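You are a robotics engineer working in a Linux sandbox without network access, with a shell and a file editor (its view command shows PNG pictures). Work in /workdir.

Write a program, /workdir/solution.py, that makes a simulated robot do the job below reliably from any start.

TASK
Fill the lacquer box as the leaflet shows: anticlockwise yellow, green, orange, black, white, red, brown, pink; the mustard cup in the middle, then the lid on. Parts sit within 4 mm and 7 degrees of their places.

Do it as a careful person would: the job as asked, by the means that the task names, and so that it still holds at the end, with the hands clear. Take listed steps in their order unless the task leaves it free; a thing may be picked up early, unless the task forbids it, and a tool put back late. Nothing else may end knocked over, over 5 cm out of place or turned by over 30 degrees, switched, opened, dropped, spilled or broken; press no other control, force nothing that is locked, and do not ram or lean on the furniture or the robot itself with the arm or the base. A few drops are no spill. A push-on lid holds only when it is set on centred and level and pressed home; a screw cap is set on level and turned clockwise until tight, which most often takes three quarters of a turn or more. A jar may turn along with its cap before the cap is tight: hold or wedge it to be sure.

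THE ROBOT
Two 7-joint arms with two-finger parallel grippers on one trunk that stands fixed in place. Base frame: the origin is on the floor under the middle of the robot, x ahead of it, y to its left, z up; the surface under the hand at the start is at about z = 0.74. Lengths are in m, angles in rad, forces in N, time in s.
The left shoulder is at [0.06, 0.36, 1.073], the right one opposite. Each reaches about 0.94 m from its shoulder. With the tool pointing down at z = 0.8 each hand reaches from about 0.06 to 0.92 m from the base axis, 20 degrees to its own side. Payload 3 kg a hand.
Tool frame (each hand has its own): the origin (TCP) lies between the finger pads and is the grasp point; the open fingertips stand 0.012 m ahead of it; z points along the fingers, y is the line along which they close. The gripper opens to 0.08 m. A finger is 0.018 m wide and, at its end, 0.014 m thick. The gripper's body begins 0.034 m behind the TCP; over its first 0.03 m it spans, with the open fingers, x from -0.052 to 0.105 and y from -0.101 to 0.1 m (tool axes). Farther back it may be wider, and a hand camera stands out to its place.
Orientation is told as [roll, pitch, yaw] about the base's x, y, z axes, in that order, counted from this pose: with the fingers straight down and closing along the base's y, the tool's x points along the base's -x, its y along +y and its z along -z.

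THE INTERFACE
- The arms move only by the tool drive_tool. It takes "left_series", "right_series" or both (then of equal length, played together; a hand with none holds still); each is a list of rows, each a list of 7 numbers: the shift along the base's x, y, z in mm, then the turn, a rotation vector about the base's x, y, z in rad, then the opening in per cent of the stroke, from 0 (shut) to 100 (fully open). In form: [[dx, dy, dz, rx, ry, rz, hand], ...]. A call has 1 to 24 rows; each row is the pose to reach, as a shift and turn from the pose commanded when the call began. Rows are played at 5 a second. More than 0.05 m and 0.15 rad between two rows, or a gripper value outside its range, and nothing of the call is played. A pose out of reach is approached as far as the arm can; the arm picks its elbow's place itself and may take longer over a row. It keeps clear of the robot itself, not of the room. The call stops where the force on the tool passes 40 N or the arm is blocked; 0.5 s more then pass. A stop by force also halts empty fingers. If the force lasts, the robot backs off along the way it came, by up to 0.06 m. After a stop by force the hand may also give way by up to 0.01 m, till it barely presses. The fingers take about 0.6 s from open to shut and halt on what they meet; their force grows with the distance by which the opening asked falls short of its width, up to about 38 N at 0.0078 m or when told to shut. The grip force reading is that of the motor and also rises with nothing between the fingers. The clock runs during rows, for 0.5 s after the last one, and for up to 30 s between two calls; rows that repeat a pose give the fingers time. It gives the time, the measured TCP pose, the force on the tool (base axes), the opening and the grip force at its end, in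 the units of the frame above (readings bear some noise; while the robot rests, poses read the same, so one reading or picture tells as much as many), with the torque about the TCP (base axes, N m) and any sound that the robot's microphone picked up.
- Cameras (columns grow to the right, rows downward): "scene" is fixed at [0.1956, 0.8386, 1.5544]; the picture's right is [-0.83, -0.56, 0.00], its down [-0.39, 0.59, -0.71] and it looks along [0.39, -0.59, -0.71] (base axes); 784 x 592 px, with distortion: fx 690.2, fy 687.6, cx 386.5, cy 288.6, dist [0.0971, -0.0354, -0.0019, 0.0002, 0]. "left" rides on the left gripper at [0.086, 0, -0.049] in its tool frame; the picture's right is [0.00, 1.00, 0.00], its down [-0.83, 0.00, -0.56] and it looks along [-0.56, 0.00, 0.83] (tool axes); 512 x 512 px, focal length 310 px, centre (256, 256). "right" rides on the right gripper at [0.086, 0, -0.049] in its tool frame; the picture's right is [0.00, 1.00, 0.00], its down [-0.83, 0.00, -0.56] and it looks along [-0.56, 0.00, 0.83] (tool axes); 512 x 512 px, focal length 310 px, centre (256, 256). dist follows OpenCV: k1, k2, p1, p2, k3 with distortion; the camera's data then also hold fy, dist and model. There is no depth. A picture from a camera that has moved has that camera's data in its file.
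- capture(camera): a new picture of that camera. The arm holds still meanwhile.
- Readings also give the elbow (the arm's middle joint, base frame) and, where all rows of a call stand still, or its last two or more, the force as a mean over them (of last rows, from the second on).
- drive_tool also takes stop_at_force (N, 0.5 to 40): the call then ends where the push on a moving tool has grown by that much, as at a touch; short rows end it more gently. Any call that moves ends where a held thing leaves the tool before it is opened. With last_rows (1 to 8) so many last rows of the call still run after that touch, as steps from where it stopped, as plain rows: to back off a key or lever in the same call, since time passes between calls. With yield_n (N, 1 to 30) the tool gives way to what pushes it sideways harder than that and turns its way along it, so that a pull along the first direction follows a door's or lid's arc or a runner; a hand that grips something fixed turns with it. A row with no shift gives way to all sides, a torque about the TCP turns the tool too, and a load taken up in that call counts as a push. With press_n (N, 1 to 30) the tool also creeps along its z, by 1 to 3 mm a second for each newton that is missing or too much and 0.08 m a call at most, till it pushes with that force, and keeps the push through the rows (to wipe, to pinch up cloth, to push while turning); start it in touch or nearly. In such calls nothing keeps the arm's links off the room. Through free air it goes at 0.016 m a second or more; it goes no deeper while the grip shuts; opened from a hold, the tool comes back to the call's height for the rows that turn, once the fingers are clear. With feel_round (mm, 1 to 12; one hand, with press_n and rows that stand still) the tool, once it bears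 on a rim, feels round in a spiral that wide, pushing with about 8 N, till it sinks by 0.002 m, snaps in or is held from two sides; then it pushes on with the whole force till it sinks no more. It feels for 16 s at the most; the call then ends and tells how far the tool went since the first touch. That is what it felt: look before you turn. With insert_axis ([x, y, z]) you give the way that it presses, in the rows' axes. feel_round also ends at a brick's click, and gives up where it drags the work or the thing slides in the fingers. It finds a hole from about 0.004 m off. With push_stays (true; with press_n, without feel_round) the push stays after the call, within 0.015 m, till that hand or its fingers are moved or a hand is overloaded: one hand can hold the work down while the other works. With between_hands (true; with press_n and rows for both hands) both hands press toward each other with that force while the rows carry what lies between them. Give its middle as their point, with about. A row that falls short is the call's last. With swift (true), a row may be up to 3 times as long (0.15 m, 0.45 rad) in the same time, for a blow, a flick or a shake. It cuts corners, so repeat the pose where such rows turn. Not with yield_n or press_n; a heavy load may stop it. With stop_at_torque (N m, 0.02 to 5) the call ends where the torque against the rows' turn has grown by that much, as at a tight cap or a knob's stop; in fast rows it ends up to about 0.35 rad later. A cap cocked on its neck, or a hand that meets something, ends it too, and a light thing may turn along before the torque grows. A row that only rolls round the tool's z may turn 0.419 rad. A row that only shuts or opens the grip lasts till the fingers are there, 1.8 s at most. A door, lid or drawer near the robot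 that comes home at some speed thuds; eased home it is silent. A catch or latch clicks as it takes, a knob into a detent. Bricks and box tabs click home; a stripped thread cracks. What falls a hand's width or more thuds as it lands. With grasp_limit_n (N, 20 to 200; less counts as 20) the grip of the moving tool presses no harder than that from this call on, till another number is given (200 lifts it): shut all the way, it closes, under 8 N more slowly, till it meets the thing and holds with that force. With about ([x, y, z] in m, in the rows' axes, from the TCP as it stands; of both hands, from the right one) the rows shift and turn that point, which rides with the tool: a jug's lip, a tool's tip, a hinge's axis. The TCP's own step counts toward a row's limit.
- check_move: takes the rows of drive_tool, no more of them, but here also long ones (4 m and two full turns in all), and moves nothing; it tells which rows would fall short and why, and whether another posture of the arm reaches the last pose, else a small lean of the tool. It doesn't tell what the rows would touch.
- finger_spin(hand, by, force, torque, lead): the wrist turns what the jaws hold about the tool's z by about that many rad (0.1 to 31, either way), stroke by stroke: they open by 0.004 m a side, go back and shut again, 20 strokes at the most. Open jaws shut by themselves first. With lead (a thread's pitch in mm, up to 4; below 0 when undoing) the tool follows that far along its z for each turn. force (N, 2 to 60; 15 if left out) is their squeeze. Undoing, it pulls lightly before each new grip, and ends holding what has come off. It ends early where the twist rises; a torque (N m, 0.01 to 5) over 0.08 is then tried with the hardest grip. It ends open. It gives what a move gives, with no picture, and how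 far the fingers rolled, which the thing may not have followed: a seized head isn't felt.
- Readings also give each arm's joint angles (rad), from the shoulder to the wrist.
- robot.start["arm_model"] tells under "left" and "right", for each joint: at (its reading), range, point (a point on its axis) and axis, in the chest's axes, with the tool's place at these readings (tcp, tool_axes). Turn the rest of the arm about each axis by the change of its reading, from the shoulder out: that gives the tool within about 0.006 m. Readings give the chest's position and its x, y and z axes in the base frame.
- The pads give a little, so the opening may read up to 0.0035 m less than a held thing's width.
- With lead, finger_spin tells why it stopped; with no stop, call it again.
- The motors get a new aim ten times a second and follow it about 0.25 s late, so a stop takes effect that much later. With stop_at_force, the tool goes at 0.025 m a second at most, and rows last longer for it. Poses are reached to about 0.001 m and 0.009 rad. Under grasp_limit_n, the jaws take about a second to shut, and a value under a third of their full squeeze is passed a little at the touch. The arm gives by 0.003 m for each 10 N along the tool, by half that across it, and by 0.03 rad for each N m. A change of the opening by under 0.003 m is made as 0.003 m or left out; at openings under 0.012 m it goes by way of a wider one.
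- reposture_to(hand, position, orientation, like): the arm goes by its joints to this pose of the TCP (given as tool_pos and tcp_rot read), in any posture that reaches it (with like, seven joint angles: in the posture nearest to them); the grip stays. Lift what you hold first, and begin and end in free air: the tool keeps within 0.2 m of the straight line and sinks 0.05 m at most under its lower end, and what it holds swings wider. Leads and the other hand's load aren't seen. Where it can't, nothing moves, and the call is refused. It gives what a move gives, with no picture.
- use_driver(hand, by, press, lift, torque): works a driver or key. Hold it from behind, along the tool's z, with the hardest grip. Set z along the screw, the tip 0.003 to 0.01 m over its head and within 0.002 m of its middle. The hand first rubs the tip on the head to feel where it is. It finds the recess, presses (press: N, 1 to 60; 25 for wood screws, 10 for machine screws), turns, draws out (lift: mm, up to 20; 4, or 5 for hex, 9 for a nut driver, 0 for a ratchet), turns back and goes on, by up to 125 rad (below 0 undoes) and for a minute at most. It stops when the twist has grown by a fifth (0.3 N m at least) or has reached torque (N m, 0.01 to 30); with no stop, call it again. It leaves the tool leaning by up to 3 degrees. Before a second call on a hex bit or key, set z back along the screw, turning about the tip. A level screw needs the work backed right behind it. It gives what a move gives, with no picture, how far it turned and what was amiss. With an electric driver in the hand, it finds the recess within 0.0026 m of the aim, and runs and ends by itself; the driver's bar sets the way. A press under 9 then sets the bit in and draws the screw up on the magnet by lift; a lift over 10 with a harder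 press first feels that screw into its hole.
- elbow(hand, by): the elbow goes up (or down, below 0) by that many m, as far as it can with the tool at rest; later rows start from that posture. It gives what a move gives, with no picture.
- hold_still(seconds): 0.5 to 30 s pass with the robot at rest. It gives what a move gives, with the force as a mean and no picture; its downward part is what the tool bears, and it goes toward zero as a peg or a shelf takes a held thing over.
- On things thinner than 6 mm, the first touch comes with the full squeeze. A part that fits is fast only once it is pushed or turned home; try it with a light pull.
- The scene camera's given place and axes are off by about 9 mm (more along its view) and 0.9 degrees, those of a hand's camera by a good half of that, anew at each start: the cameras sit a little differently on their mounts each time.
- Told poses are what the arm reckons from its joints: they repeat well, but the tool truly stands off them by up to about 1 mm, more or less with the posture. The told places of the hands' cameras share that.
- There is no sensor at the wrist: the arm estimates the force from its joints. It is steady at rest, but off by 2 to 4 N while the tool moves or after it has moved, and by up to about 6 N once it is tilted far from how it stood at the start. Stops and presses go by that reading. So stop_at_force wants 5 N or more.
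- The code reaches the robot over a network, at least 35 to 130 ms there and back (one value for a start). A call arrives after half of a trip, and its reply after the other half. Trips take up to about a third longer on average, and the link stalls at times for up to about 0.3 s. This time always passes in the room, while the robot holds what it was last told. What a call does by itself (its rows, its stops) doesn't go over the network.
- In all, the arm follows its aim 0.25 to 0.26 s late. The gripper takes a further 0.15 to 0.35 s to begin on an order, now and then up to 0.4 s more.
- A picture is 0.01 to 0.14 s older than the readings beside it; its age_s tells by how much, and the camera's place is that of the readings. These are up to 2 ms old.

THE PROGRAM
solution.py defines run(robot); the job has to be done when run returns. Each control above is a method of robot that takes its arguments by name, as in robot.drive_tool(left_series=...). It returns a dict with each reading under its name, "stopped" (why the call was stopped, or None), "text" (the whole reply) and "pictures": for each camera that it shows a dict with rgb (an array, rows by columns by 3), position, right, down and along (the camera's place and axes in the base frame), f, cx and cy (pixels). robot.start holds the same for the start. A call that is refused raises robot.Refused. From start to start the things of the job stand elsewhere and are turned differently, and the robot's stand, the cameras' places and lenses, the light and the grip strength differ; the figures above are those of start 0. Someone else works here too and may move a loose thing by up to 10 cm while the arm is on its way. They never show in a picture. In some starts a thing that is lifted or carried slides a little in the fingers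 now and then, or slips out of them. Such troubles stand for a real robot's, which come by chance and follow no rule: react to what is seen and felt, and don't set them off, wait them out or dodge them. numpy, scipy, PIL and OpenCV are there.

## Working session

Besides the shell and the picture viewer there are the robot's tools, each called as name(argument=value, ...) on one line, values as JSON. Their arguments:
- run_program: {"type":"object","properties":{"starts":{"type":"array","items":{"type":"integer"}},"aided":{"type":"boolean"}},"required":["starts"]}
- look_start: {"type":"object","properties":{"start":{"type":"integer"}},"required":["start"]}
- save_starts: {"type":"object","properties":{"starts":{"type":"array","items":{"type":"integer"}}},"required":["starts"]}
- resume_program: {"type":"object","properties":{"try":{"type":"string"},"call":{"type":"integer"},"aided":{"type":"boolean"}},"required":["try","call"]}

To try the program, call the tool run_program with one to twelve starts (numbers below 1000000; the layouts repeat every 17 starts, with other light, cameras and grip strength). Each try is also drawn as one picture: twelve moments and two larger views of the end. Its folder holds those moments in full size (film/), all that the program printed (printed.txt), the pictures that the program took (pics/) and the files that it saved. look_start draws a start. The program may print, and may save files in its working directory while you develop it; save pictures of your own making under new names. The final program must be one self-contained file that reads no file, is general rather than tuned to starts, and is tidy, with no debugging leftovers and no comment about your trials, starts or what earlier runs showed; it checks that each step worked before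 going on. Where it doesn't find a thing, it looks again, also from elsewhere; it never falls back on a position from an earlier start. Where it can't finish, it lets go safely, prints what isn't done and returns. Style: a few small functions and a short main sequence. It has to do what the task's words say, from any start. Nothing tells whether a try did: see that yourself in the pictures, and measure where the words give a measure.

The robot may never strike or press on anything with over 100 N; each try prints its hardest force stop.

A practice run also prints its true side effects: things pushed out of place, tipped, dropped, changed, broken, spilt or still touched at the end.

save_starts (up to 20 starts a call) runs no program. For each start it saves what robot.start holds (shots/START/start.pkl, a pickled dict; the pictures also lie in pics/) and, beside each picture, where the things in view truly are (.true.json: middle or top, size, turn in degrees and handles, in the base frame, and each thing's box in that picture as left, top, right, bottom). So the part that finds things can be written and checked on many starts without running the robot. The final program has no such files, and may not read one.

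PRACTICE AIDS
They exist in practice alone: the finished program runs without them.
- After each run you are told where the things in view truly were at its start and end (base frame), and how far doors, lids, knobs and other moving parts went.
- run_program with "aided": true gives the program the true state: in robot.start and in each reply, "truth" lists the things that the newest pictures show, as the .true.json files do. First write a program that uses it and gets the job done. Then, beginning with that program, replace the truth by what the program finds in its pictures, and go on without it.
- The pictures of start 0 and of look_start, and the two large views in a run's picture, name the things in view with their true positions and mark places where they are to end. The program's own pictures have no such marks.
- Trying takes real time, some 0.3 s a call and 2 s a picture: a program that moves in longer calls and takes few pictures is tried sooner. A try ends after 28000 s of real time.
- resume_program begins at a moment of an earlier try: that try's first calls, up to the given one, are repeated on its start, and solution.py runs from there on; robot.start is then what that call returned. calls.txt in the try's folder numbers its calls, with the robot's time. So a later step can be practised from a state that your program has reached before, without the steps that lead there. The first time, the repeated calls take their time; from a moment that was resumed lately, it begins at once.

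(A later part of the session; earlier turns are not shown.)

```bash
cd /workdir; cat src/b_vision.py src/b_wfallen.py
```

```text
# ---------------------------------------------------------------- pictures

# The hand camera's nominal pose in the tool's frame, and the outlines of one finger and of the hand.
CAMERA = np.array([[0, -0.827, -0.5622, 0.086], [1, 0, 0, 0], [0, -0.5622, 0.827, -0.0483], [0, 0, 0, 1]])
FINGER_EDGES = MM * np.array([
    [(9.0, 1, 10.1), (9.0, 14.1, 10.1)], [(9.0, 9.2, 10.1), (8.2, 9.7, -5.3)],
    [(9.0, 14.1, 10.1), (8.2, 14.8, -5.3)], [(8.2, 8.05, -5.3), (-8.2, 8.05, -5.3)],
    [(-8.2, 0, -5.3), (-8.2, 8.05, -5.3)], [(9.4, 15.2, -5.3), (10.1, 24.3, -20)],
    [(-9.4, 8.0, -5.3), (-10.1, 16.45, -20)]])
HAND_HULLS = MM * np.array([[(x, y, z) for x in (-half, half) for y, z in corners] for half, corners in (
    (10, [(-1, 11), (15, 11), (16, -6), (-1, -6)]),
    (11, [(6, -5), (16, -5), (37, -38), (14, -38)]),
    (32, [(-41, -33), (60, -33), (60, -45), (-41, -45)]))])
FAINT = 0.012  # the weakest step in brightness that counts as an edge
STRAY = 0.004  # what a fit loses in score for straying from its guess by the play allowed

# agree: the share of its edges that the picture bears out. shown: the share of them that is in view.
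Fit = namedtuple("Fit", "pose agree shown score")


def along(segments, spacing):
    """Points spread over segments, with the index of the segment that each lies on."""
    counts = np.ceil(norm(segments[:, 1] - segments[:, 0], axis=1) / spacing).astype(int)
    index = np.repeat(np.arange(len(segments)), counts)
    t = np.concatenate([0.05 + 0.9 * (np.arange(n) + 0.5) / n for n in counts])[:, None]
    return segments[index, 0] * (1 - t) + segments[index, 1] * t, index


def both_fingers(points, gap):
    points = points + [0, gap / 2, 0]
    return np.concatenate([points, points * [1, -1, 1]])


def sample(image, pixels):
    rows = pixels.reshape(len(pixels), -1, 2).astype(np.float32)
    values = cv2.remap(image, rows, None, cv2.INTER_CUBIC, borderMode=cv2.BORDER_REPLICATE)
    return values.reshape(pixels.shape[:-1] + image.shape[2:])


def gradients(image):
    return cv2.Sobel(image, -1, 1, 0, scale=1 / 8), cv2.Sobel(image, -1, 0, 1, scale=1 / 8)


class View:
    """A hand camera's picture, with the tool at `position`. `mount` is the camera's pose in the tool's frame."""

    def __init__(self, picture, position, mount, gap):
        axes = np.array([picture["right"], picture["down"], picture["along"]]).T
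        self.tool, self.gap = shift(*position), gap
        self.tool[:3, :3] = Rotation.from_matrix(axes @ CAMERA[:3, :3].T).as_matrix()
        self.camera = self.tool @ mount
        self.lens = np.array([[picture["f"], 0, picture["cx"] - 0.5],
                              [0, picture["f"], picture["cy"] - 0.5], [0, 0, 1]])
        self.image = np.sqrt(picture["rgb"].astype(np.float32) / 255)
        self.pale = cv2.GaussianBlur(self.image.min(-1), (0, 0), 0.7)
        rough = cv2.blur(norm(gradients(self.image), axis=(0, 3)), (4, 4))
        self.clutter = FAINT + 6 * cv2.erode(rough, np.ones((7, 7)))
        self.free = np.pad(np.ones(np.array(self.pale.shape) - 8, np.uint8), 4)
        for hull in both_fingers(HAND_HULLS, gap):
            cv2.fillConvexPoly(self.free, cv2.convexHull(self.pixels(self.tool, hull).astype(np.int32)), 0)

    def project(self, points):
        rays = points @ self.lens.T
        return rays[..., :2] / np.maximum(rays[..., 2:], MM)

    def pixels(self, pose, points):
        return self.project(apply(inv(self.camera) @ pose, points))

    def shows(self, pose, points, others=()):
        """Which points are in the picture, and hidden neither by the hand nor by `others`."""
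        u, v = np.clip(self.pixels(pose, points), 0, np.array(self.free.shape[::-1]) - 1).astype(int).T
        shown = self.free[v, u] > 0
        for shape, other in others:
            shown &= ~shape.hides((inv(other) @ self.camera)[:3, 3], apply(inv(other) @ pose, points))
        return shown


class Outline:
    """A model's edges in one view. `place(step)` is the model's pose in the camera's frame."""

    def __init__(self, view, place, points, segments, signs):
        self.view, self.place, self.points, self.segments, self.signs = view, place, points, segments, signs

    def pixels(self, step):
        return self.view.project(apply(self.place(step), self.points))

    def normals(self, step):
        ends = self.view.project(apply(self.place(step), self.segments))
        run = ends[:, 1] - ends[:, 0]
        return run[:, ::-1] * [-1, 1] / (norm(run, axis=1, keepdims=True) + 1e-9)

    def slopes(self, step):
        """How far each point moves across its edge, in pixels, with each part of the step."""
        moved = np.array([self.pixels(step + 1e-6 * unit) for unit in np.eye(len(step))]) - self.pixels(step)
        return (moved * self.normals(step)).sum(-1).T / 1e-6

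    def strengths(self, step, reach):
        """How strong, and how clear, an edge of the expected kind is at each half pixel across each point."""
        pixels, across = self.pixels(step)[:, None], self.normals(step)[:, None]
        line, run = pixels + across * np.arange(-reach - 0.5, reach + 0.6, 0.5)[:, None], across[..., ::-1] * [-1, 1]
        profile = np.mean([sample(self.view.image, line + k * run) for k in (-3, -1, 1, 3)], 0)
        pale, signs = profile.min(-1), self.signs[:, None]
        either = norm(profile[:, 2:] - profile[:, :-2], axis=-1) / 1.7
        strength = np.where(signs == 0, either, np.maximum(signs * (pale[:, :-2] - pale[:, 2:]), 0.3 * either))
        return strength, np.tanh(np.maximum(strength - FAINT / 2, 0) / sample(self.view.clutter, line[:, 1:-1]))

    def match(self, step, reach):
        """For each point, the offset of an edge within `reach` pixels (else nan), and how clear that is."""
        (strength, clear), offsets = self.strengths(step, reach + 0.5), np.arange(-reach, reach + 0.1, 0.5)
        a, b, c = strength[:, :-2], strength[:, 1:-1], strength[:, 2:]
        peaks = ((b >= a) & (b > c) & (b > FAINT)) * b * np.exp(-(offsets / reach) ** 2)
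        exact = offsets + 0.25 * (a - c) / np.minimum(a - 2 * b + c, -1e-9)
        best = np.arange(len(peaks)), peaks.argmax(1)
        return np.where(peaks.any(1), exact[best], np.nan), clear[:, 1:-1][best]

    def likeliest(self, start, play):
        """The best of some thousand steps, bred from a scatter round `start` over a few ever finer rounds."""
        slopes, random = self.slopes(start), np.random.default_rng(0)
        reach = int(np.clip(2.5 * norm(slopes * play, axis=1).max(), 5, 36))
        support = self.strengths(start, reach)[1].astype(np.float32)
        support -= cv2.blur(support, (21, 1))
        rows, steps = np.arange(len(support)) * support.shape[1], np.zeros((1, 6))
        for scatter, blur, count in (99, 5, 12000), (2.5, 3, 6000), (1.5, 2, 4000), (1, 1, 2000), (0.5, 0, 1000):
            spread = np.linalg.cholesky(inv(slopes.T @ slopes / len(slopes) / scatter ** 2 + np.diag(play ** -2.0)))
            steps = np.r_[steps, np.resize(steps, (count, 6)) + random.normal(size=(count, 6)) @ spread.T]
            table = cv2.GaussianBlur(cv2.dilate(support, np.ones((1, 2 * blur + 1))), (0, 1), blur / 2 + 0.5)
            columns = steps.astype(np.float32) @ (2 * slopes.T).astype(np.float32) + 2 * reach + 0.5
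            score = table.take(rows + columns.clip(0, 4 * reach).astype(int)).mean(1)
            score = score - STRAY * (((start + steps) / play) ** 2).sum(1)
            steps = steps[np.argsort(-score)[:count // 20]]
        return start + steps[0]


def outline(view, shape, pose, place, others=()):
    """The visible edges of a shape at about `pose`, and the share of all its edges that they are."""
    segments, signs = shape.edges((inv(pose) @ view.camera)[:3, 3])
    points, index = along(segments, shape.distances.max() / 8)
    shown = view.shows(pose, points, others)
    return Outline(view, place, points[shown], segments[index[shown]], signs[index[shown]]), shown.mean()


def align(outlines, play, reaches=(3, 2, 2), start=0.0):
    """The step, within about `play`, that lays the outlines on their pictures; the share that agrees; a score."""
    step, prior = start + np.zeros(len(play)), 1 / np.square(play)
    for reach in reaches:
        offsets, weights = np.concatenate([edges.match(step, reach) for edges in outlines], 1)
        found, change = np.isfinite(offsets), 0 * step
        offsets, weights = offsets[found], weights[found]
        slopes = np.concatenate([edges.slopes(step) for edges in outlines])[found]
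        for scale in np.geomspace(1.5 * reach, max(reach / 4, 0.8), 6):
            trust = 4 * min(1, (3 / reach) ** 2) * weights / (1 + ((slopes @ change - offsets) / scale) ** 2) ** 2
            weighed = slopes.T * trust
            change = np.linalg.solve(weighed @ slopes + np.diag(prior), weighed @ offsets - prior * step)
        step = step + change
    agreeing = np.abs(slopes @ change - offsets) < 1
    return step, agreeing.sum() / len(found), weights[agreeing].sum() / len(found)


def nudge(step):
    return shift(*step[:3]) @ turn(*step[3:6])


def fit(view, shape, guess, play, others=(), pivot=None):
    """Refine a pose by about `play`, along and round the axes of `pivot` (by default, of the shape's top)."""
    pivot = guess @ shift(z=shape.height) if pivot is None else pivot
    seen, rest = inv(view.camera) @ pivot, inv(pivot) @ guess

    def place(step):
        return seen @ nudge(step) @ rest

    best, best_step = Fit(guess, 0.0, 0.0, -1.0), np.zeros(6)
    for wide in False, True, True, False:
        edges, shown = outline(view, shape, view.camera @ place(best_step), place, others)
        if len(edges.points) < 12:
            break
        step, agree, score = align([edges], play, start=edges.likeliest(best_step, play) if wide else best_step)
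        score -= STRAY * ((step / play) ** 2).sum()
        if score > best.score + (0.01 if wide else -0.05):
            best, best_step = Fit(view.camera @ place(step), agree, shown, score), step
    return best


def fingers(view, mount):
    segments = both_fingers(FINGER_EDGES, view.gap)
    points, index = along(segments, 3 * MM)
    return Outline(view, lambda step: inv(mount @ nudge(step)), points, segments[index], 0 * index)


def mount_from_fingers(views):
    """The camera's true pose in the tool's frame, from views of the fingers at two openings."""
    side, depth = np.arange(-14, 14.1, 0.8) * MM, np.arange(-27, 27.1, 1.5) * MM
    grid, contrast = np.array(list(product(side, side, depth))), 0
    for view in views:
        edges = fingers(view, CAMERA)
        points, across = apply(inv(CAMERA), edges.points[::2]), 1.5 * edges.normals(np.zeros(6))[::2]
        parts = [view.project(points - part[:, None]) for part in np.array_split(grid, 4)]
        jump = np.concatenate([sample(view.image, p + across) - sample(view.image, p - across) for p in parts])
        contrast += np.minimum(norm(jump, axis=-1), 0.2).mean(1)
    rough = CAMERA @ shift(*grid[contrast.argmax()])
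    step, agree, _ = align([fingers(view, rough) for view in views], [5 * MM] * 3 + [0.2 * DEG] * 3, (6, 4, 3, 2, 2))
    return rough @ nudge(step), agree


def mount_from_box(finger_views, box_views, mount, box):
    """Refine the camera's pose and the box's together, so that views from several sides agree."""
    def place(view):
        return lambda step: inv(view.tool @ mount @ nudge(step)) @ box @ nudge(step[6:])

    outlines = [fingers(view, mount) for view in finger_views]
    outlines += [outline(view, BOX, box, place(view))[0] for view in box_views]
    play = [3 * MM] * 3 + [0.5 * DEG] * 3 + [5 * MM, 5 * MM, 0.5 * MM, 0.02 * DEG, 0.02 * DEG, 2 * DEG]
    step, agree, _ = align(outlines, play, (8, 6, 4, 3, 2, 2))
    return mount @ nudge(step), box @ nudge(step[6:]), agree


def vote(view, shape, frame, cell, cells):
    """For each cell of a square round `frame`, how well the shape's top rings fit when centred there."""
    rings = [(shape.ring(inset, height)[..., :2] / cell, sign) for inset, height, sign in shape.marks]
    border = int(np.abs(rings[0][0]).max()) + 2
    half = cells // 2 + border
    plane = frame @ shift(-half * cell, -half * cell, shape.marks[0, 1]) @ np.diag([cell, cell, 1, 1])
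    warp, flags = view.lens @ (inv(view.camera) @ plane)[:3, [0, 1, 3]], cv2.WARP_INVERSE_MAP | cv2.INTER_LINEAR
    flat, free = (cv2.warpPerspective(image, warp, (2 * half,) * 2, flags=flags) for image in (view.pale, view.free))
    gx, gy = cv2.Scharr(flat, -1, 1, 0, scale=1 / 32), cv2.Scharr(flat, -1, 0, 1, scale=1 / 32)
    weight = cv2.erode(free, None) / (cv2.magnitude(gx, gy) + FAINT / 2)
    gx, gy, total = gx * weight, gy * weight, 0
    for sides, sign in rings:
        for a, b in sides:
            nx, ny = (b - a)[::-1] * [-1, 1] / norm(b - a)
            agree = cv2.addWeighted(gx, nx, gy, ny, 0)
            agree = agree * agree * (np.maximum(int(sign) * agree, 0) if sign else np.abs(agree))
            spots = (np.linspace(a, b, min(int(norm(b - a) / 3), 12) + 3)[1:-1] + border).round().astype(int)
            total += cv2.dilate(sum(agree[j:j + cells, i:i + cells] for i, j in spots), None) / len(spots)
    return cv2.blur(total, (3, 3)) / (len(rings) * len(shape.normals))


def search(view, shape, frames, span, count, cell):
    """The likeliest poses of a shape, among the given frames slid by up to `span` within their planes."""
    cells, peaks, best = 2 * int(span / cell), [], []
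    for frame in frames:
        score = vote(view, shape, frame, cell, cells)
        for j, i in np.argwhere((score == cv2.dilate(score, np.ones((15, 15)))) & (score > 0.2)):
            peaks.append((score[j, i], frame @ shift((i - cells // 2) * cell, (j - cells // 2) * cell)))
    for score, pose in sorted(peaks, key=lambda peak: -peak[0])[:500]:
        if len(best) < count and all(apart(pose, other) > 0.02 for _, other in best):
            best.append((score, pose))
    return best


def food(view, shape, pose, others=()):
    """The colour of the food within a white rim; None if the rim is not white, or too little shows."""
    shades = []
    for insets in ([1.4 * MM], np.arange(8, 21, 3) * MM):
        points = np.concatenate([along(shape.ring(inset, shape.height), 3 * MM)[0] for inset in insets])
        points = points[view.shows(pose, points, others)]
        if len(points) < 10:
            return None
        shades.append(np.median(sample(view.image, view.pixels(pose, points)), 0))
    rim, inside = shades
    if rim.min() < max(0.8 * rim.max(), 0.45):
        return None
    misfit = np.log(np.array(list(FOODS.values())) * rim / np.maximum(inside, 0.01))
    misfit = norm(misfit - 0.6 * misfit.mean(1, keepdims=True), axis=1)
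    return list(FOODS)[misfit.argmin()] if misfit.min() < 0.25 else None


# ---------------------------------------------------------------- things that have fallen

def edge_maps(gx, gy):
    """For eight directions, how much of a straight edge there is at each pixel, from 0 to 1."""
    (u, v), edges = np.meshgrid(*[np.arange(-6, 7)] * 2), []
    for angle in np.arange(8) * np.pi / 8:
        c, s = float(np.cos(angle)), float(np.sin(angle))
        line = np.exp(-((u * c + v * s) / 5) ** 2 - (v * c - u * s) ** 2)
        edges.append(norm(cv2.filter2D(gy * c - gx * s, -1, line / line.sum()), axis=-1))
    return (edges / (cv2.dilate(np.max(edges, 0), np.ones((5, 5))) + 1.5 * np.median(edges) + 0.0015)) ** 2


def cover_map(view, others):
    """For each pixel, the height under which it tells nothing, as it shows the hand or a known thing."""
    def drawn(pose, points):
        return view.pixels(pose, points).clip(-2000, 2000).astype(np.int32)

    cover = np.where(view.free, 0, 9).astype(np.float32)
    for shape, pose in others:
        if shape is BOX:  # things may lie in the box, so only its outline is ruled out
            cv2.polylines(cover, drawn(pose, BOX.edges((inv(pose) @ view.camera)[:3, 3])[0][:8]), False, 9, 3)
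        else:
            top = apply(pose, shape.corners())[:, 2].max() + 5 * MM
            cover = np.maximum(cover, cv2.fillConvexPoly(0 * cover, cv2.convexHull(drawn(pose, shape.corners())), top))
    return cv2.dilate(cover, np.ones((5, 5)))


def china_white(view, others):
    """The colour that the known dishes' rims have in a view."""
    shades = [np.ones((1, 3))]
    for shape, pose in others:
        if shape in (DISH, CUP):
            rim = along(shape.ring(1.4 * MM, shape.height), 3 * MM)[0]
            shades.append(sample(view.image, view.pixels(pose, rim))[view.shows(pose, rim)])
    return np.median(np.concatenate(shades), 0)


class Evidence:
    """What a view shows of a dish or the cup in any attitude: edges (layers 0 to 7), plain china, and food."""

    CHINA, FOOD = 8, 9

    def __init__(self, view, others):
        image = cv2.GaussianBlur(view.image, (0, 0), 1)
        gx, gy = gradients(image)
        shade = np.log((image + 0.02) / (china_white(view, others) + 0.02))
        tint = norm(shade - shade.mean(-1, keepdims=True), axis=-1)
        rough = cv2.medianBlur(norm([gx, gy], axis=(0, 3)), 5) / (image.mean(-1) + 0.1)
        filled = np.tanh((rough / 0.03) ** 2 + (tint / 0.3) ** 4)
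        self.view, self.edges, self.cover = view, edge_maps(gx, gy), cover_map(view, others)
        self.faces = [(1 - filled) / (1 + (tint / 0.05) ** 2) * (shade.mean(-1) > -0.7), 2 * filled - 1]

    def scores(self, shape, poses, radius):
        """How well each pose agrees, allowing for a miss by `radius` pixels."""
        edges = [cv2.GaussianBlur(cv2.dilate(edge, np.ones((2 * radius + 1,) * 2)), (0, 0), radius / 2 + 0.5)
                 for edge in self.edges]
        maps = np.array([edge - 0.7 * cv2.blur(edge, (41, 41)) for edge in edges] + self.faces, np.float32)
        scores = []
        for part in np.array_split(poses, len(poses) // 2000 + 1):
            seen = inv(self.view.camera) @ part
            lenses = np.concatenate([self.view.lens @ seen[:, :3], part[:, 2:3]], 1).astype(np.float32).swapaxes(0, 1)
            eyes = -np.einsum("nij,ni->nj", seen[:, :3, :3], seen[:, :3, 3])
            facing = (eyes @ shape.planes[:, :3].T + shape.planes[:, 3]) / norm(eyes, axis=1, keepdims=True)
            scores.append(self.of_edges(maps, lenses, shape, facing) + self.of_faces(maps, lenses, shape, facing))
        return np.concatenate(scores)

    @staticmethod
    def place(lenses, points):
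        """The points' columns, rows and heights, for each pose."""
        u, v, depth, height = lenses @ np.c_[points, np.ones(len(points))].T.astype(np.float32)
        return u / np.maximum(depth, MM), v / np.maximum(depth, MM), height

    def look_up(self, maps, lenses, layer, points, if_hidden):
        u, v, height = self.place(lenses, points)
        u, v = ((pixel + 0.5).clip(0, maps.shape[-1] - 1).astype(int) for pixel in (u, v))
        return np.where(height > self.cover[v, u], maps[layer, v, u], if_hidden)

    def of_edges(self, maps, lenses, shape, facing):
        """How well the edges agree. Those of the silhouette count most."""
        n = len(shape.normals)
        side, top, bottom = np.split(np.sign(facing), [n, n + 1], 1)
        upper, lower, foot = shape.ring(0, shape.height), shape.ring(0, 4.2 * MM), shape.ring(3 * MM, 0)
        a, b = np.r_[upper, lower, foot, np.stack([upper[:, 0], lower[:, 0]], 1)].swapaxes(0, 1)
        du, dv, _ = np.subtract(self.place(lenses, b), self.place(lenses, a))
        direction = (np.arctan2(dv, du) * (8 / np.pi) + 16.5).astype(int) % 8
        bevel = np.sign(4.2 * facing[:, :n] + 3 * facing[:, n + 1:])
        fronts = np.c_[side + top, side + bevel, bevel + bottom, side + np.roll(side, 1, 1)]
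        within = (fronts > 0) * np.repeat([1, 0.2, 0.2, 0.4 * (shape is DISH)], n)
        weights = np.where(fronts == 0, 1, within) * np.hypot(du, dv) ** 0.5
        edges = np.mean([self.look_up(maps, lenses, direction, a + t * (b - a), 0.1) for t in (0.2, 0.5, 0.8)], 0)
        return 0.7 * (np.tanh(2.5 * edges) * weights).sum(1) / weights.sum(1)

    def of_faces(self, maps, lenses, shape, facing):
        """How well the faces agree: china on the sides and the bottom, food at the top."""
        n, upper, lower = len(shape.normals), shape.ring(0, shape.height), shape.ring(0, 4.2 * MM)
        ends = [ring[:, 0] * [0.5, 0.5, 1] for ring in (upper, lower)]
        china = np.c_[self.look_up(maps, lenses, self.CHINA, (upper + lower).mean(1) / 2, 0.2),
                      self.look_up(maps, lenses, self.CHINA, ends[1], 0.2).mean(1)]
        areas = np.maximum(np.delete(facing, n, 1), 0) * np.r_[[4 / n] * n, 2]
        top, bottom = (self.look_up(maps, lenses, self.FOOD, end, 0).mean(1) for end in ends)
        filled = (np.c_[top, -1 - bottom] * facing[:, n:].clip(0, 0.4)).sum(1)
        return 0.3 * ((china * areas).sum(1) / (areas.sum(1) + 0.3) + filled)


def any_attitude(views, shape, spot, others):
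    """The likeliest pose near a spot, lying on any face or leaning, and its score. Bred from a wide scatter."""
    random, evidence, n = np.random.default_rng(0), [Evidence(view, others) for view in views], len(shape.normals)
    count = 800000 // n
    resting = Rotation.concatenate([Rotation.align_vectors([[0, 0, -1]], [down])[0] for down in shape.planes[:, :3]])
    turns = (Rotation.from_rotvec(np.outer(random.uniform(0, 2 * np.pi, count), [0, 0, 1]))
             * resting[random.choice(n + 2, count, p=np.r_[[4 / n] * n, 1, 1] / 6)])
    middles = [*spot, BOARD + 0.033] + random.uniform(-1, 1, (count, 3)) * [0.14, 0.14, 0.027]
    for radius, count, scatter in ((6, 40000, 5), (5, 20000, 4), (4, 10000, 3), (3, 10000, 2), (2, 6000, 1.5),
                                   (1, 4000, 1), (1, 2000, 0.5), (0, 1000, 0.3), (0, 20, 0)):
        poses = np.tile(np.eye(4), (len(middles), 1, 1))
        poses[:, :3, :3], poses[:, :3, 3] = turns.as_matrix(), middles + turns.apply([0, 0, -shape.height / 2])
        room = np.min([middles[:, 2] - TABLE - 0.01] + [
            other.distance(apply(inv(pose), middles)) - (other is not BOX) * 0.01 for other, pose in others], 0)
        scores = np.mean([shown.scores(shape, poses, radius) for shown in evidence], 0) - (room < 0)
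        parents = np.resize(np.argsort(-scores)[:count // 20], count)
        steps = random.normal(size=(count, 6)) * scatter * (np.arange(count) >= count // 20)[:, None]
        middles, turns = middles[parents] + steps[:, :3] * MM, Rotation.from_rotvec(steps[:, 3:] / 30) * turns[parents]
    return poses[scores.argmax()], scores.max()
```

```bash
cd /workdir; cat src/c_arm.py src/d_scene.py
```

```text
# ---------------------------------------------------------------- arms

DOWN = np.diag([-1.0, 1, -1, 1])
OPEN = 0.08


class Trouble(Exception):
    """The job cannot go on."""


def hand_at(x, y, z, yaw=0.0, pitch=0.0):
    return shift(x, y, z) @ turn(z=yaw) @ turn(y=pitch) @ DOWN


def backed_off(tool, by):
    """The tool raised along the faces of its pads."""
    way = [0, 0, 1] - tool[2, 1] * tool[:3, 1]
    return shift(*by * way / norm(way)) @ tool


@lru_cache
def hand_points(opening):
    """Points on the fingers, the gripper's body, its camera and the wrist, in the tool's frame."""
    finger = [(x, y, z) for x in (-9.5, 0, 9.5) for y, z in
              ((0, 11), (14.3, 11), (0, 0), (15, -5), (20, -13), (25, -20), (32, -32))]
    body = [(x, y, z) for z in (-34, -70) for x in range(-52, 109, 16) for y in np.linspace(-101, 101, 13)
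            if abs(x + 4) < 40 or abs(y) < 40]
    wrist = [(60 * np.cos(a), 60 * np.sin(a), z) for z in (-110, -160, -210) for a in OCTAGON * DEG]
    return np.r_[both_fingers(np.array(finger) * MM, opening), np.array(body + wrist) * MM]


class Arm:
    def __init__(self, robot, side):
        self.robot, self.side, self.sign = robot, side, 1 if side == "left" else -1
        self.shoulder = np.array([0.06, 0.36 * self.sign, 1.073])
        self.rest = hand_at(0.42, 0.45 * self.sign, 1.0)
        self.mount, self.opening = CAMERA, OPEN
        self.read(robot.start)

    def read(self, reply):
        self.tool = shift(*reply[self.side + "_tool_pos"])
        self.tool[:3, :3] = Rotation.from_euler("xyz", reply[self.side + "_tcp_rot"]).as_matrix() @ DOWN[:3, :3]
        self.gap = reply[self.side + "_finger_gap"]

    def mid_yaw(self, tool):
        """The hand's yaw at which its last joint is in the middle of its range."""
        x, y, _ = tool[:3, 3] - self.shoulder
        return np.arctan2(y, x) - self.sign * np.pi / 4

    def coordinates(self, tool):
        """A pose as its position, its lean about x and y, and the yaw that the wrist can get to."""
        level = tool @ DOWN
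        axis = np.array([-level[1, 2], level[0, 2]])
        lean = axis * tilt(level) / max(norm(axis), 1e-9)
        return np.r_[tool[:3, 3], lean, self.mid_yaw(tool) + wrap(heading(level) - self.mid_yaw(tool))]

    def reaches(self, tool):
        back = self.shoulder - tool[:3, 3] + 0.207 * tool[:3, 2]
        up = back @ tool[:3, 2]
        stretch = np.hypot(up, norm(back - up * tool[:3, 2]) - 0.088)
        return 0.25 < stretch < 0.712 and abs(wrap(heading(tool @ DOWN) - self.mid_yaw(tool))) < 2.6

    def path(self, start, *waypoints, stride=0.04):
        poses = [start]
        for waypoint in waypoints:
            a, b = self.coordinates(poses[-1]), self.coordinates(waypoint)
            count = int(max(norm((b - a)[:3]) / stride, norm((b - a)[3:]) / 0.13)) + 1
            poses += [shift(*c[:3]) @ turn(*c[3:5]) @ turn(z=c[5]) @ DOWN for c in np.linspace(a, b, count + 1)[1:]]
        return poses

    def drive(self, rows, **options):
        rows = [[*map(float, row), self.opening / OPEN * 100] for row in rows]
        reply = self.robot.drive_tool(**{self.side + "_series": rows}, **options)
        self.read(reply)
        return not reply["stopped"]

    def move(self, *waypoints, stride=0.04, **options):
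        """Go through the waypoints. Tells whether the hand got to the last one unhindered."""
        poses = self.path(self.tool, *waypoints, stride=stride)
        for k in range(0, len(poses) - 1, 23):
            start, *ahead = poses[k:k + 24]
            rows = [np.r_[(pose - start)[:3, 3] / MM, rotvec(pose @ inv(start))] for pose in ahead]
            if not self.drive(rows + rows[-1:], **options):
                self.jaws(self.opening)  # come to rest, and read the pose anew
                return False
        off = inv(self.tool) @ waypoints[-1]
        return norm(off[:3, 3]) < 4 * MM and norm(rotvec(off)) < 3 * DEG

    def feel(self, *waypoints, force=8):
        """Move slowly, stopping at a touch."""
        return self.move(*waypoints, stride=3 * MM, stop_at_force=force)

    def jaws(self, opening):
        self.opening = opening
        self.drive(np.zeros((4, 6)))

    def view(self):
        picture = self.robot.capture(camera=self.side)["pictures"][self.side]
        return View(picture, self.tool[:3, 3], self.mount, self.gap)

    def holds(self):
        return self.opening == 0 and self.gap > 0.02

    def calibrate(self):
        """Find how the camera sits on the hand, from its view of the fingers. Gives those views."""
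        for x, y in (0.42, 0.22), (0.45, 0.38), (0.5, 0.05):
            self.move(hand_at(x, y * self.sign, 0.97, pitch=0.45))
            views = []
            for opening in 0.028, OPEN:
                self.jaws(opening)
                views.append(self.view())
            self.mount, agree = mount_from_fingers(views)
            if agree > 0.5:
                return views
        raise Trouble(f"the {self.side} camera does not show the fingers clearly")


# ---------------------------------------------------------------- grips

# tool: the tool's pose on the thing. held: the thing's pose in the shut hand. rest: its pose on a spot, when let go.
Grip = namedtuple("Grip", "cost tool opening held rest")


@lru_cache
def grips(shape):
    """Ways to take a shape that stands about upright, plainest first. A dish is held by its parallel sides."""
    if shape is DISH:
        height, openings, offsets, leans = 30, [(72, 0), (63, 0.5), (80, 0.3)], [0, -6, 6, -12, 12], range(-42, 43, 6)
        yaws = list(product((0, 180), (0, -10, 10, -20, 20)))
    elif shape is CUP:
        height, openings, offsets, leans = 46, [(72, 0), (63, 0.5)], [0], range(-36, 37, 6)
        yaws = list(product(range(0, 360, 15), [0]))
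    else:
        height, openings, offsets, leans = 70, [(60, 0)], [0], [0]
        yaws = list(product(range(0, 360, 45), [0]))
    found = []
    for (side, skew), x, lean in product(yaws, offsets, leans):
        square = turn(z=side * DEG) @ shift(x * MM, 0, height * MM) @ turn(y=lean * DEG) @ DOWN
        cost = abs(skew) / 10 + (x / 7) ** 2 + abs(lean) / 8
        found += [Grip(cost + extra, turn(z=skew * DEG) @ square, opening * MM, inv(square), np.eye(4))
                  for opening, extra in openings]
    return sorted(found, key=attrgetter("cost"))


def flattest(shape, held, faces):
    """How nearly down the table lets the hand turn one of these faces of a held thing, and that pose of it."""
    options = [(np.pi, None)]
    for pitch in np.arange(-20, 61, 5) * DEG:
        tool = hand_at(0, 0, 0, pitch=pitch)
        pose = tool @ held
        floor = apply(pose, shape.corners())[:, 2].min()
        if apply(tool, hand_points(OPEN))[:, 2].min() > floor + 0.011:
            options.append((np.arccos(np.clip(-faces @ pose[2, :3], -1, 1).max()), raised(pose, -floor)))
    return min(options, key=lambda option: option[0])


def by_the_sides(shape):
    """Grips that turn a fallen thing onto its bottom or, if it is upside down, onto a side."""
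    sides, skews, offsets = range(0, 360, 15), [0], [0]
    if shape is DISH:
        sides, skews, offsets = (0, 180), (0, -11, 11, -22, 22), range(-14, 15, 7)
    for side, x, share, lean in product(sides, offsets, (0.3, 0.5, 0.7), range(50, 311, 10)):
        square = turn(z=side * DEG) @ shift(x * MM, 0, share * shape.height) @ turn(y=lean * DEG) @ DOWN
        slope, rest = flattest(shape, inv(square), shape.planes[-1:, :3])
        cost = (x / 14) ** 2 + abs(share - 0.5) * 2 + slope / (15 * DEG)
        for skew, (opening, extra) in product(skews, [(OPEN, 0), (0.066, 0.7)]) if slope < 111 * DEG else []:
            yield Grip(cost + abs(skew) / 15 + extra, turn(z=skew * DEG) @ square, opening, inv(square), rest)


def by_top_and_bottom(shape):
    """Grips that get a thing out of a tight place, or a dish off its parallel sides onto a slanted one."""
    ring = shape.ring(7 * MM, shape.height / 2)
    spots = np.r_[ring[:, 0], ring.mean(1)] if shape is DISH else ring[::2, 0]
    for spot, side, lean in product(spots, (-90, 90), range(0, 360, 10)):
        square = shift(*spot) @ turn(x=side * DEG) @ turn(y=lean * DEG) @ DOWN
        slope, rest = flattest(shape, inv(square), shape.normals[1::2])
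        for play, extra in [(0.022, 0), (0.01, 0.7)] if slope < 44 * DEG else []:
            yield Grip(6 + slope / (15 * DEG) + extra, square, shape.height + play, inv(square), rest)


@lru_cache
def righting_grips(shape):
    """Ways to take a fallen dish or cup, those that stand it up at once first."""
    return sorted([*by_the_sides(shape), *by_top_and_bottom(shape)], key=attrgetter("cost"))


# ---------------------------------------------------------------- what stands where

# How far a pose may be off, along and round its axes: in general, standing level, and between the pads.
LOOSE = np.array([7 * MM, 7 * MM, 6 * MM, 0.15, 0.15, 0.1])
LEVEL = np.array([7 * MM, 7 * MM, 0.8 * MM, 0.003, 0.003, 0.08])
PINCHED = np.array([3 * MM, 0.7 * MM, 4 * MM, 0.025, 0.08, 0.025])


def fallen(pose):
    return tilt(pose) > 45 * DEG


def upright(pose, z):
    return shift(*pose[:2, 3], z) @ turn(z=heading(pose))


def coloured_as(name, view, pose, others):
    """Whether a dish holds the food of that name, or the cup any food at all."""
    shape = SHAPES[name]
    return shape not in (DISH, CUP) or food(view, shape, pose, others) in (FOODS if shape is CUP else [name])


def candidates(view, shape):
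    """Rough poses at which that shape may stand in a view, with their scores."""
    eye, ahead = view.camera[:3, 3], view.camera[:3, 2]
    if shape is LEAFLET:
        frames = [shift(foot, eye[1], TABLE) @ turn(y=-60 * DEG) @ shift(shape.distances[0], 0, -shape.height)
                  for foot in np.arange(0.75, 1.05, 0.006)]
        return search(view, shape, frames, 0.15, 2, 4 * MM)
    x, y, _ = eye + ahead * (BOARD + DISH.height - eye[2]) / min(ahead[2], -0.5)
    yaws, count, cell, floor = {DISH: (range(0, 360, 6), 14, 2 * MM, BOARD - 3 * MM),
                                CUP: ([0], 5, 2 * MM, BOARD - 3 * MM)}.get(shape, (range(-21, 24, 3), 2, 3 * MM, BOARD))
    frames = [shift(x, y, floor) @ turn(z=yaw * DEG) for yaw in yaws]
    return search(view, shape, frames, min(1.1 * (eye[2] - BOARD), 0.3), count, cell)


class Scene:
    """The things' poses as last seen. `missing` names those that are yet to be found, or found again."""

    def __init__(self):
        self.poses, self.missing = {}, set(SHAPES)

    def others(self, *names):
        return [(SHAPES[name], pose) for name, pose in self.poses.items() if name not in (*names, *self.missing)]

    def note(self, name, pose):
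        """Keep a thing's new pose. The box keeps its front, and what sits in it goes along with it."""
        if name == "box" and name in self.poses:
            turned = heading(pose) - heading(self.poses[name])
            pose = pose @ turn(z=wrap(turned, BOX.period) - turned)
            for part in [part for part in STEPS if self.seated(part)]:
                self.poses[part] = pose @ inv(self.poses[name]) @ self.poses[part]
        self.poses[name] = pose
        self.missing.discard(name)

    def measure(self, view, shape, guess, others):
        """The best fit near a guess. Standing level is preferred, where that fits about as well."""
        if shape in (BOX, LEAFLET):
            return fit(view, shape, upright(guess, BOARD) if shape is BOX else guess, LEVEL, others)
        free = fit(view, shape, guess, LOOSE * np.repeat([1, 0.3 if shape is LID else 1], 3), others)
        boxed = "box" in self.poses and apart(guess, self.poses["box"]) < 0.1
        floors = [seat("lid" if shape is LID else "cup", self.poses["box"])[2, 3]] if boxed else [TABLE, BOARD]
        fits = [fit(view, shape, upright(guess, z), LEVEL, others) for z in floors if guess[2, 3] < z + 0.022]
        level = max(fits, key=attrgetter("score"), default=free)
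        return level if level.score > free.score - 0.04 else free

    def wanted(self, names, shape):
        return [name for name in names if name in self.missing and SHAPES[name] is shape]

    def identify(self, view, guess, names, agree, shown):
        """Measure near a guess, and note which of these like-shaped things is there, if it shows that well."""
        shape = SHAPES[names[0]]
        others = [] if shape is LID else self.others()
        found = self.measure(view, shape, guess, others)
        for name in names:
            if found.agree > agree and found.shown > shown and coloured_as(name, view, found.pose, others):
                self.note(name, found.pose)

    def discover(self, view, names):
        """Search a whole view for the missing ones among these things."""
        for shape in dict.fromkeys(SHAPES[name] for name in names if name in self.missing):
            demands = {BOX: (0.75, 0.2 if "box" in self.poses else 0.5), LID: (0.65, 0.5), LEAFLET: (0.6, 0.5)}
            for score, guess in candidates(view, shape):
                if score > (0.28 if shape is DISH else 0.35) and self.wanted(names, shape):
                    self.identify(view, guess, self.wanted(names, shape), *demands.get(shape, (0.8, 0.65)))

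    def discover_fallen(self, views, spot, names):
        """Search several views of a spot for a missing dish or cup, however it lies."""
        for shape in [shape for shape in (DISH, CUP) if self.wanted(names, shape)]:
            pose, score = any_attitude(views, shape, spot, self.others())
            if fallen(pose) and score > 0.55:
                self.note(self.wanted(names, shape)[0], pose)
            for view in views:
                if not fallen(pose) and self.wanted(names, shape):
                    self.identify(view, pose, self.wanted(names, shape), 0.75, 0.25)

    def refresh(self, view, name, held=(), least=0.25):
        """Measure a standing thing anew. Tells whether it was seen; it goes missing if its place shows without it."""
        if fallen(self.poses[name]):
            return False
        others = [] if name == "lid" else self.others(name) + list(held)
        found = self.measure(view, SHAPES[name], self.poses[name], others)
        if found.shown > least and found.agree > 0.62 and coloured_as(name, view, found.pose, others):
            self.note(name, found.pose)
            return True
        if found.shown > 0.7 and found.agree < 0.6:
            self.missing.add(name)
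        return False

    def clearance(self, points, *but):
        """How far the points are from the board and from all things but those named."""
        middle = points.mean(0)
        return min([points[:, 2].min() - BOARD + 5 * MM] + [
            shape.distance(apply(inv(pose), points)).min() for shape, pose in self.others(*but)
            if norm(pose[:3, 3] - middle) < 0.22 + 1.5 * shape.distances.max()])

    def seated(self, name):
        if name in self.missing or "box" not in self.poses:
            return False
        shape, off = SHAPES[name], inv(seat(name, self.poses["box"])) @ self.poses[name]
        heights = apply(off, shape.ring(0, 0)[:, 0])[:, 2]
        return (norm(apply(off, [0, 0, shape.height / 2])[:2]) < 3.8 * MM and np.abs(heights).max() < 4 * MM
                and abs(wrap(heading(off), shape.period)) < 6 * DEG)

    def to_do(self):
        return [name for name in STEPS if not self.seated(name)]

    def astray(self, name):
        """Whether a part that is not in its place has fallen over, or lies in or on the box."""
        return fallen(self.poses[name]) or apart(self.poses[name], self.poses["box"]) < 0.125

    def neighbours(self, name, within):
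        """The dishes and the cup near a thing, nearest first."""
        distances = {other: apart(self.poses[other], self.poses[name]) for other in STEPS[:-1] if other != name}
        return [other for other in sorted(distances, key=distances.get) if distances[other] < within]
```

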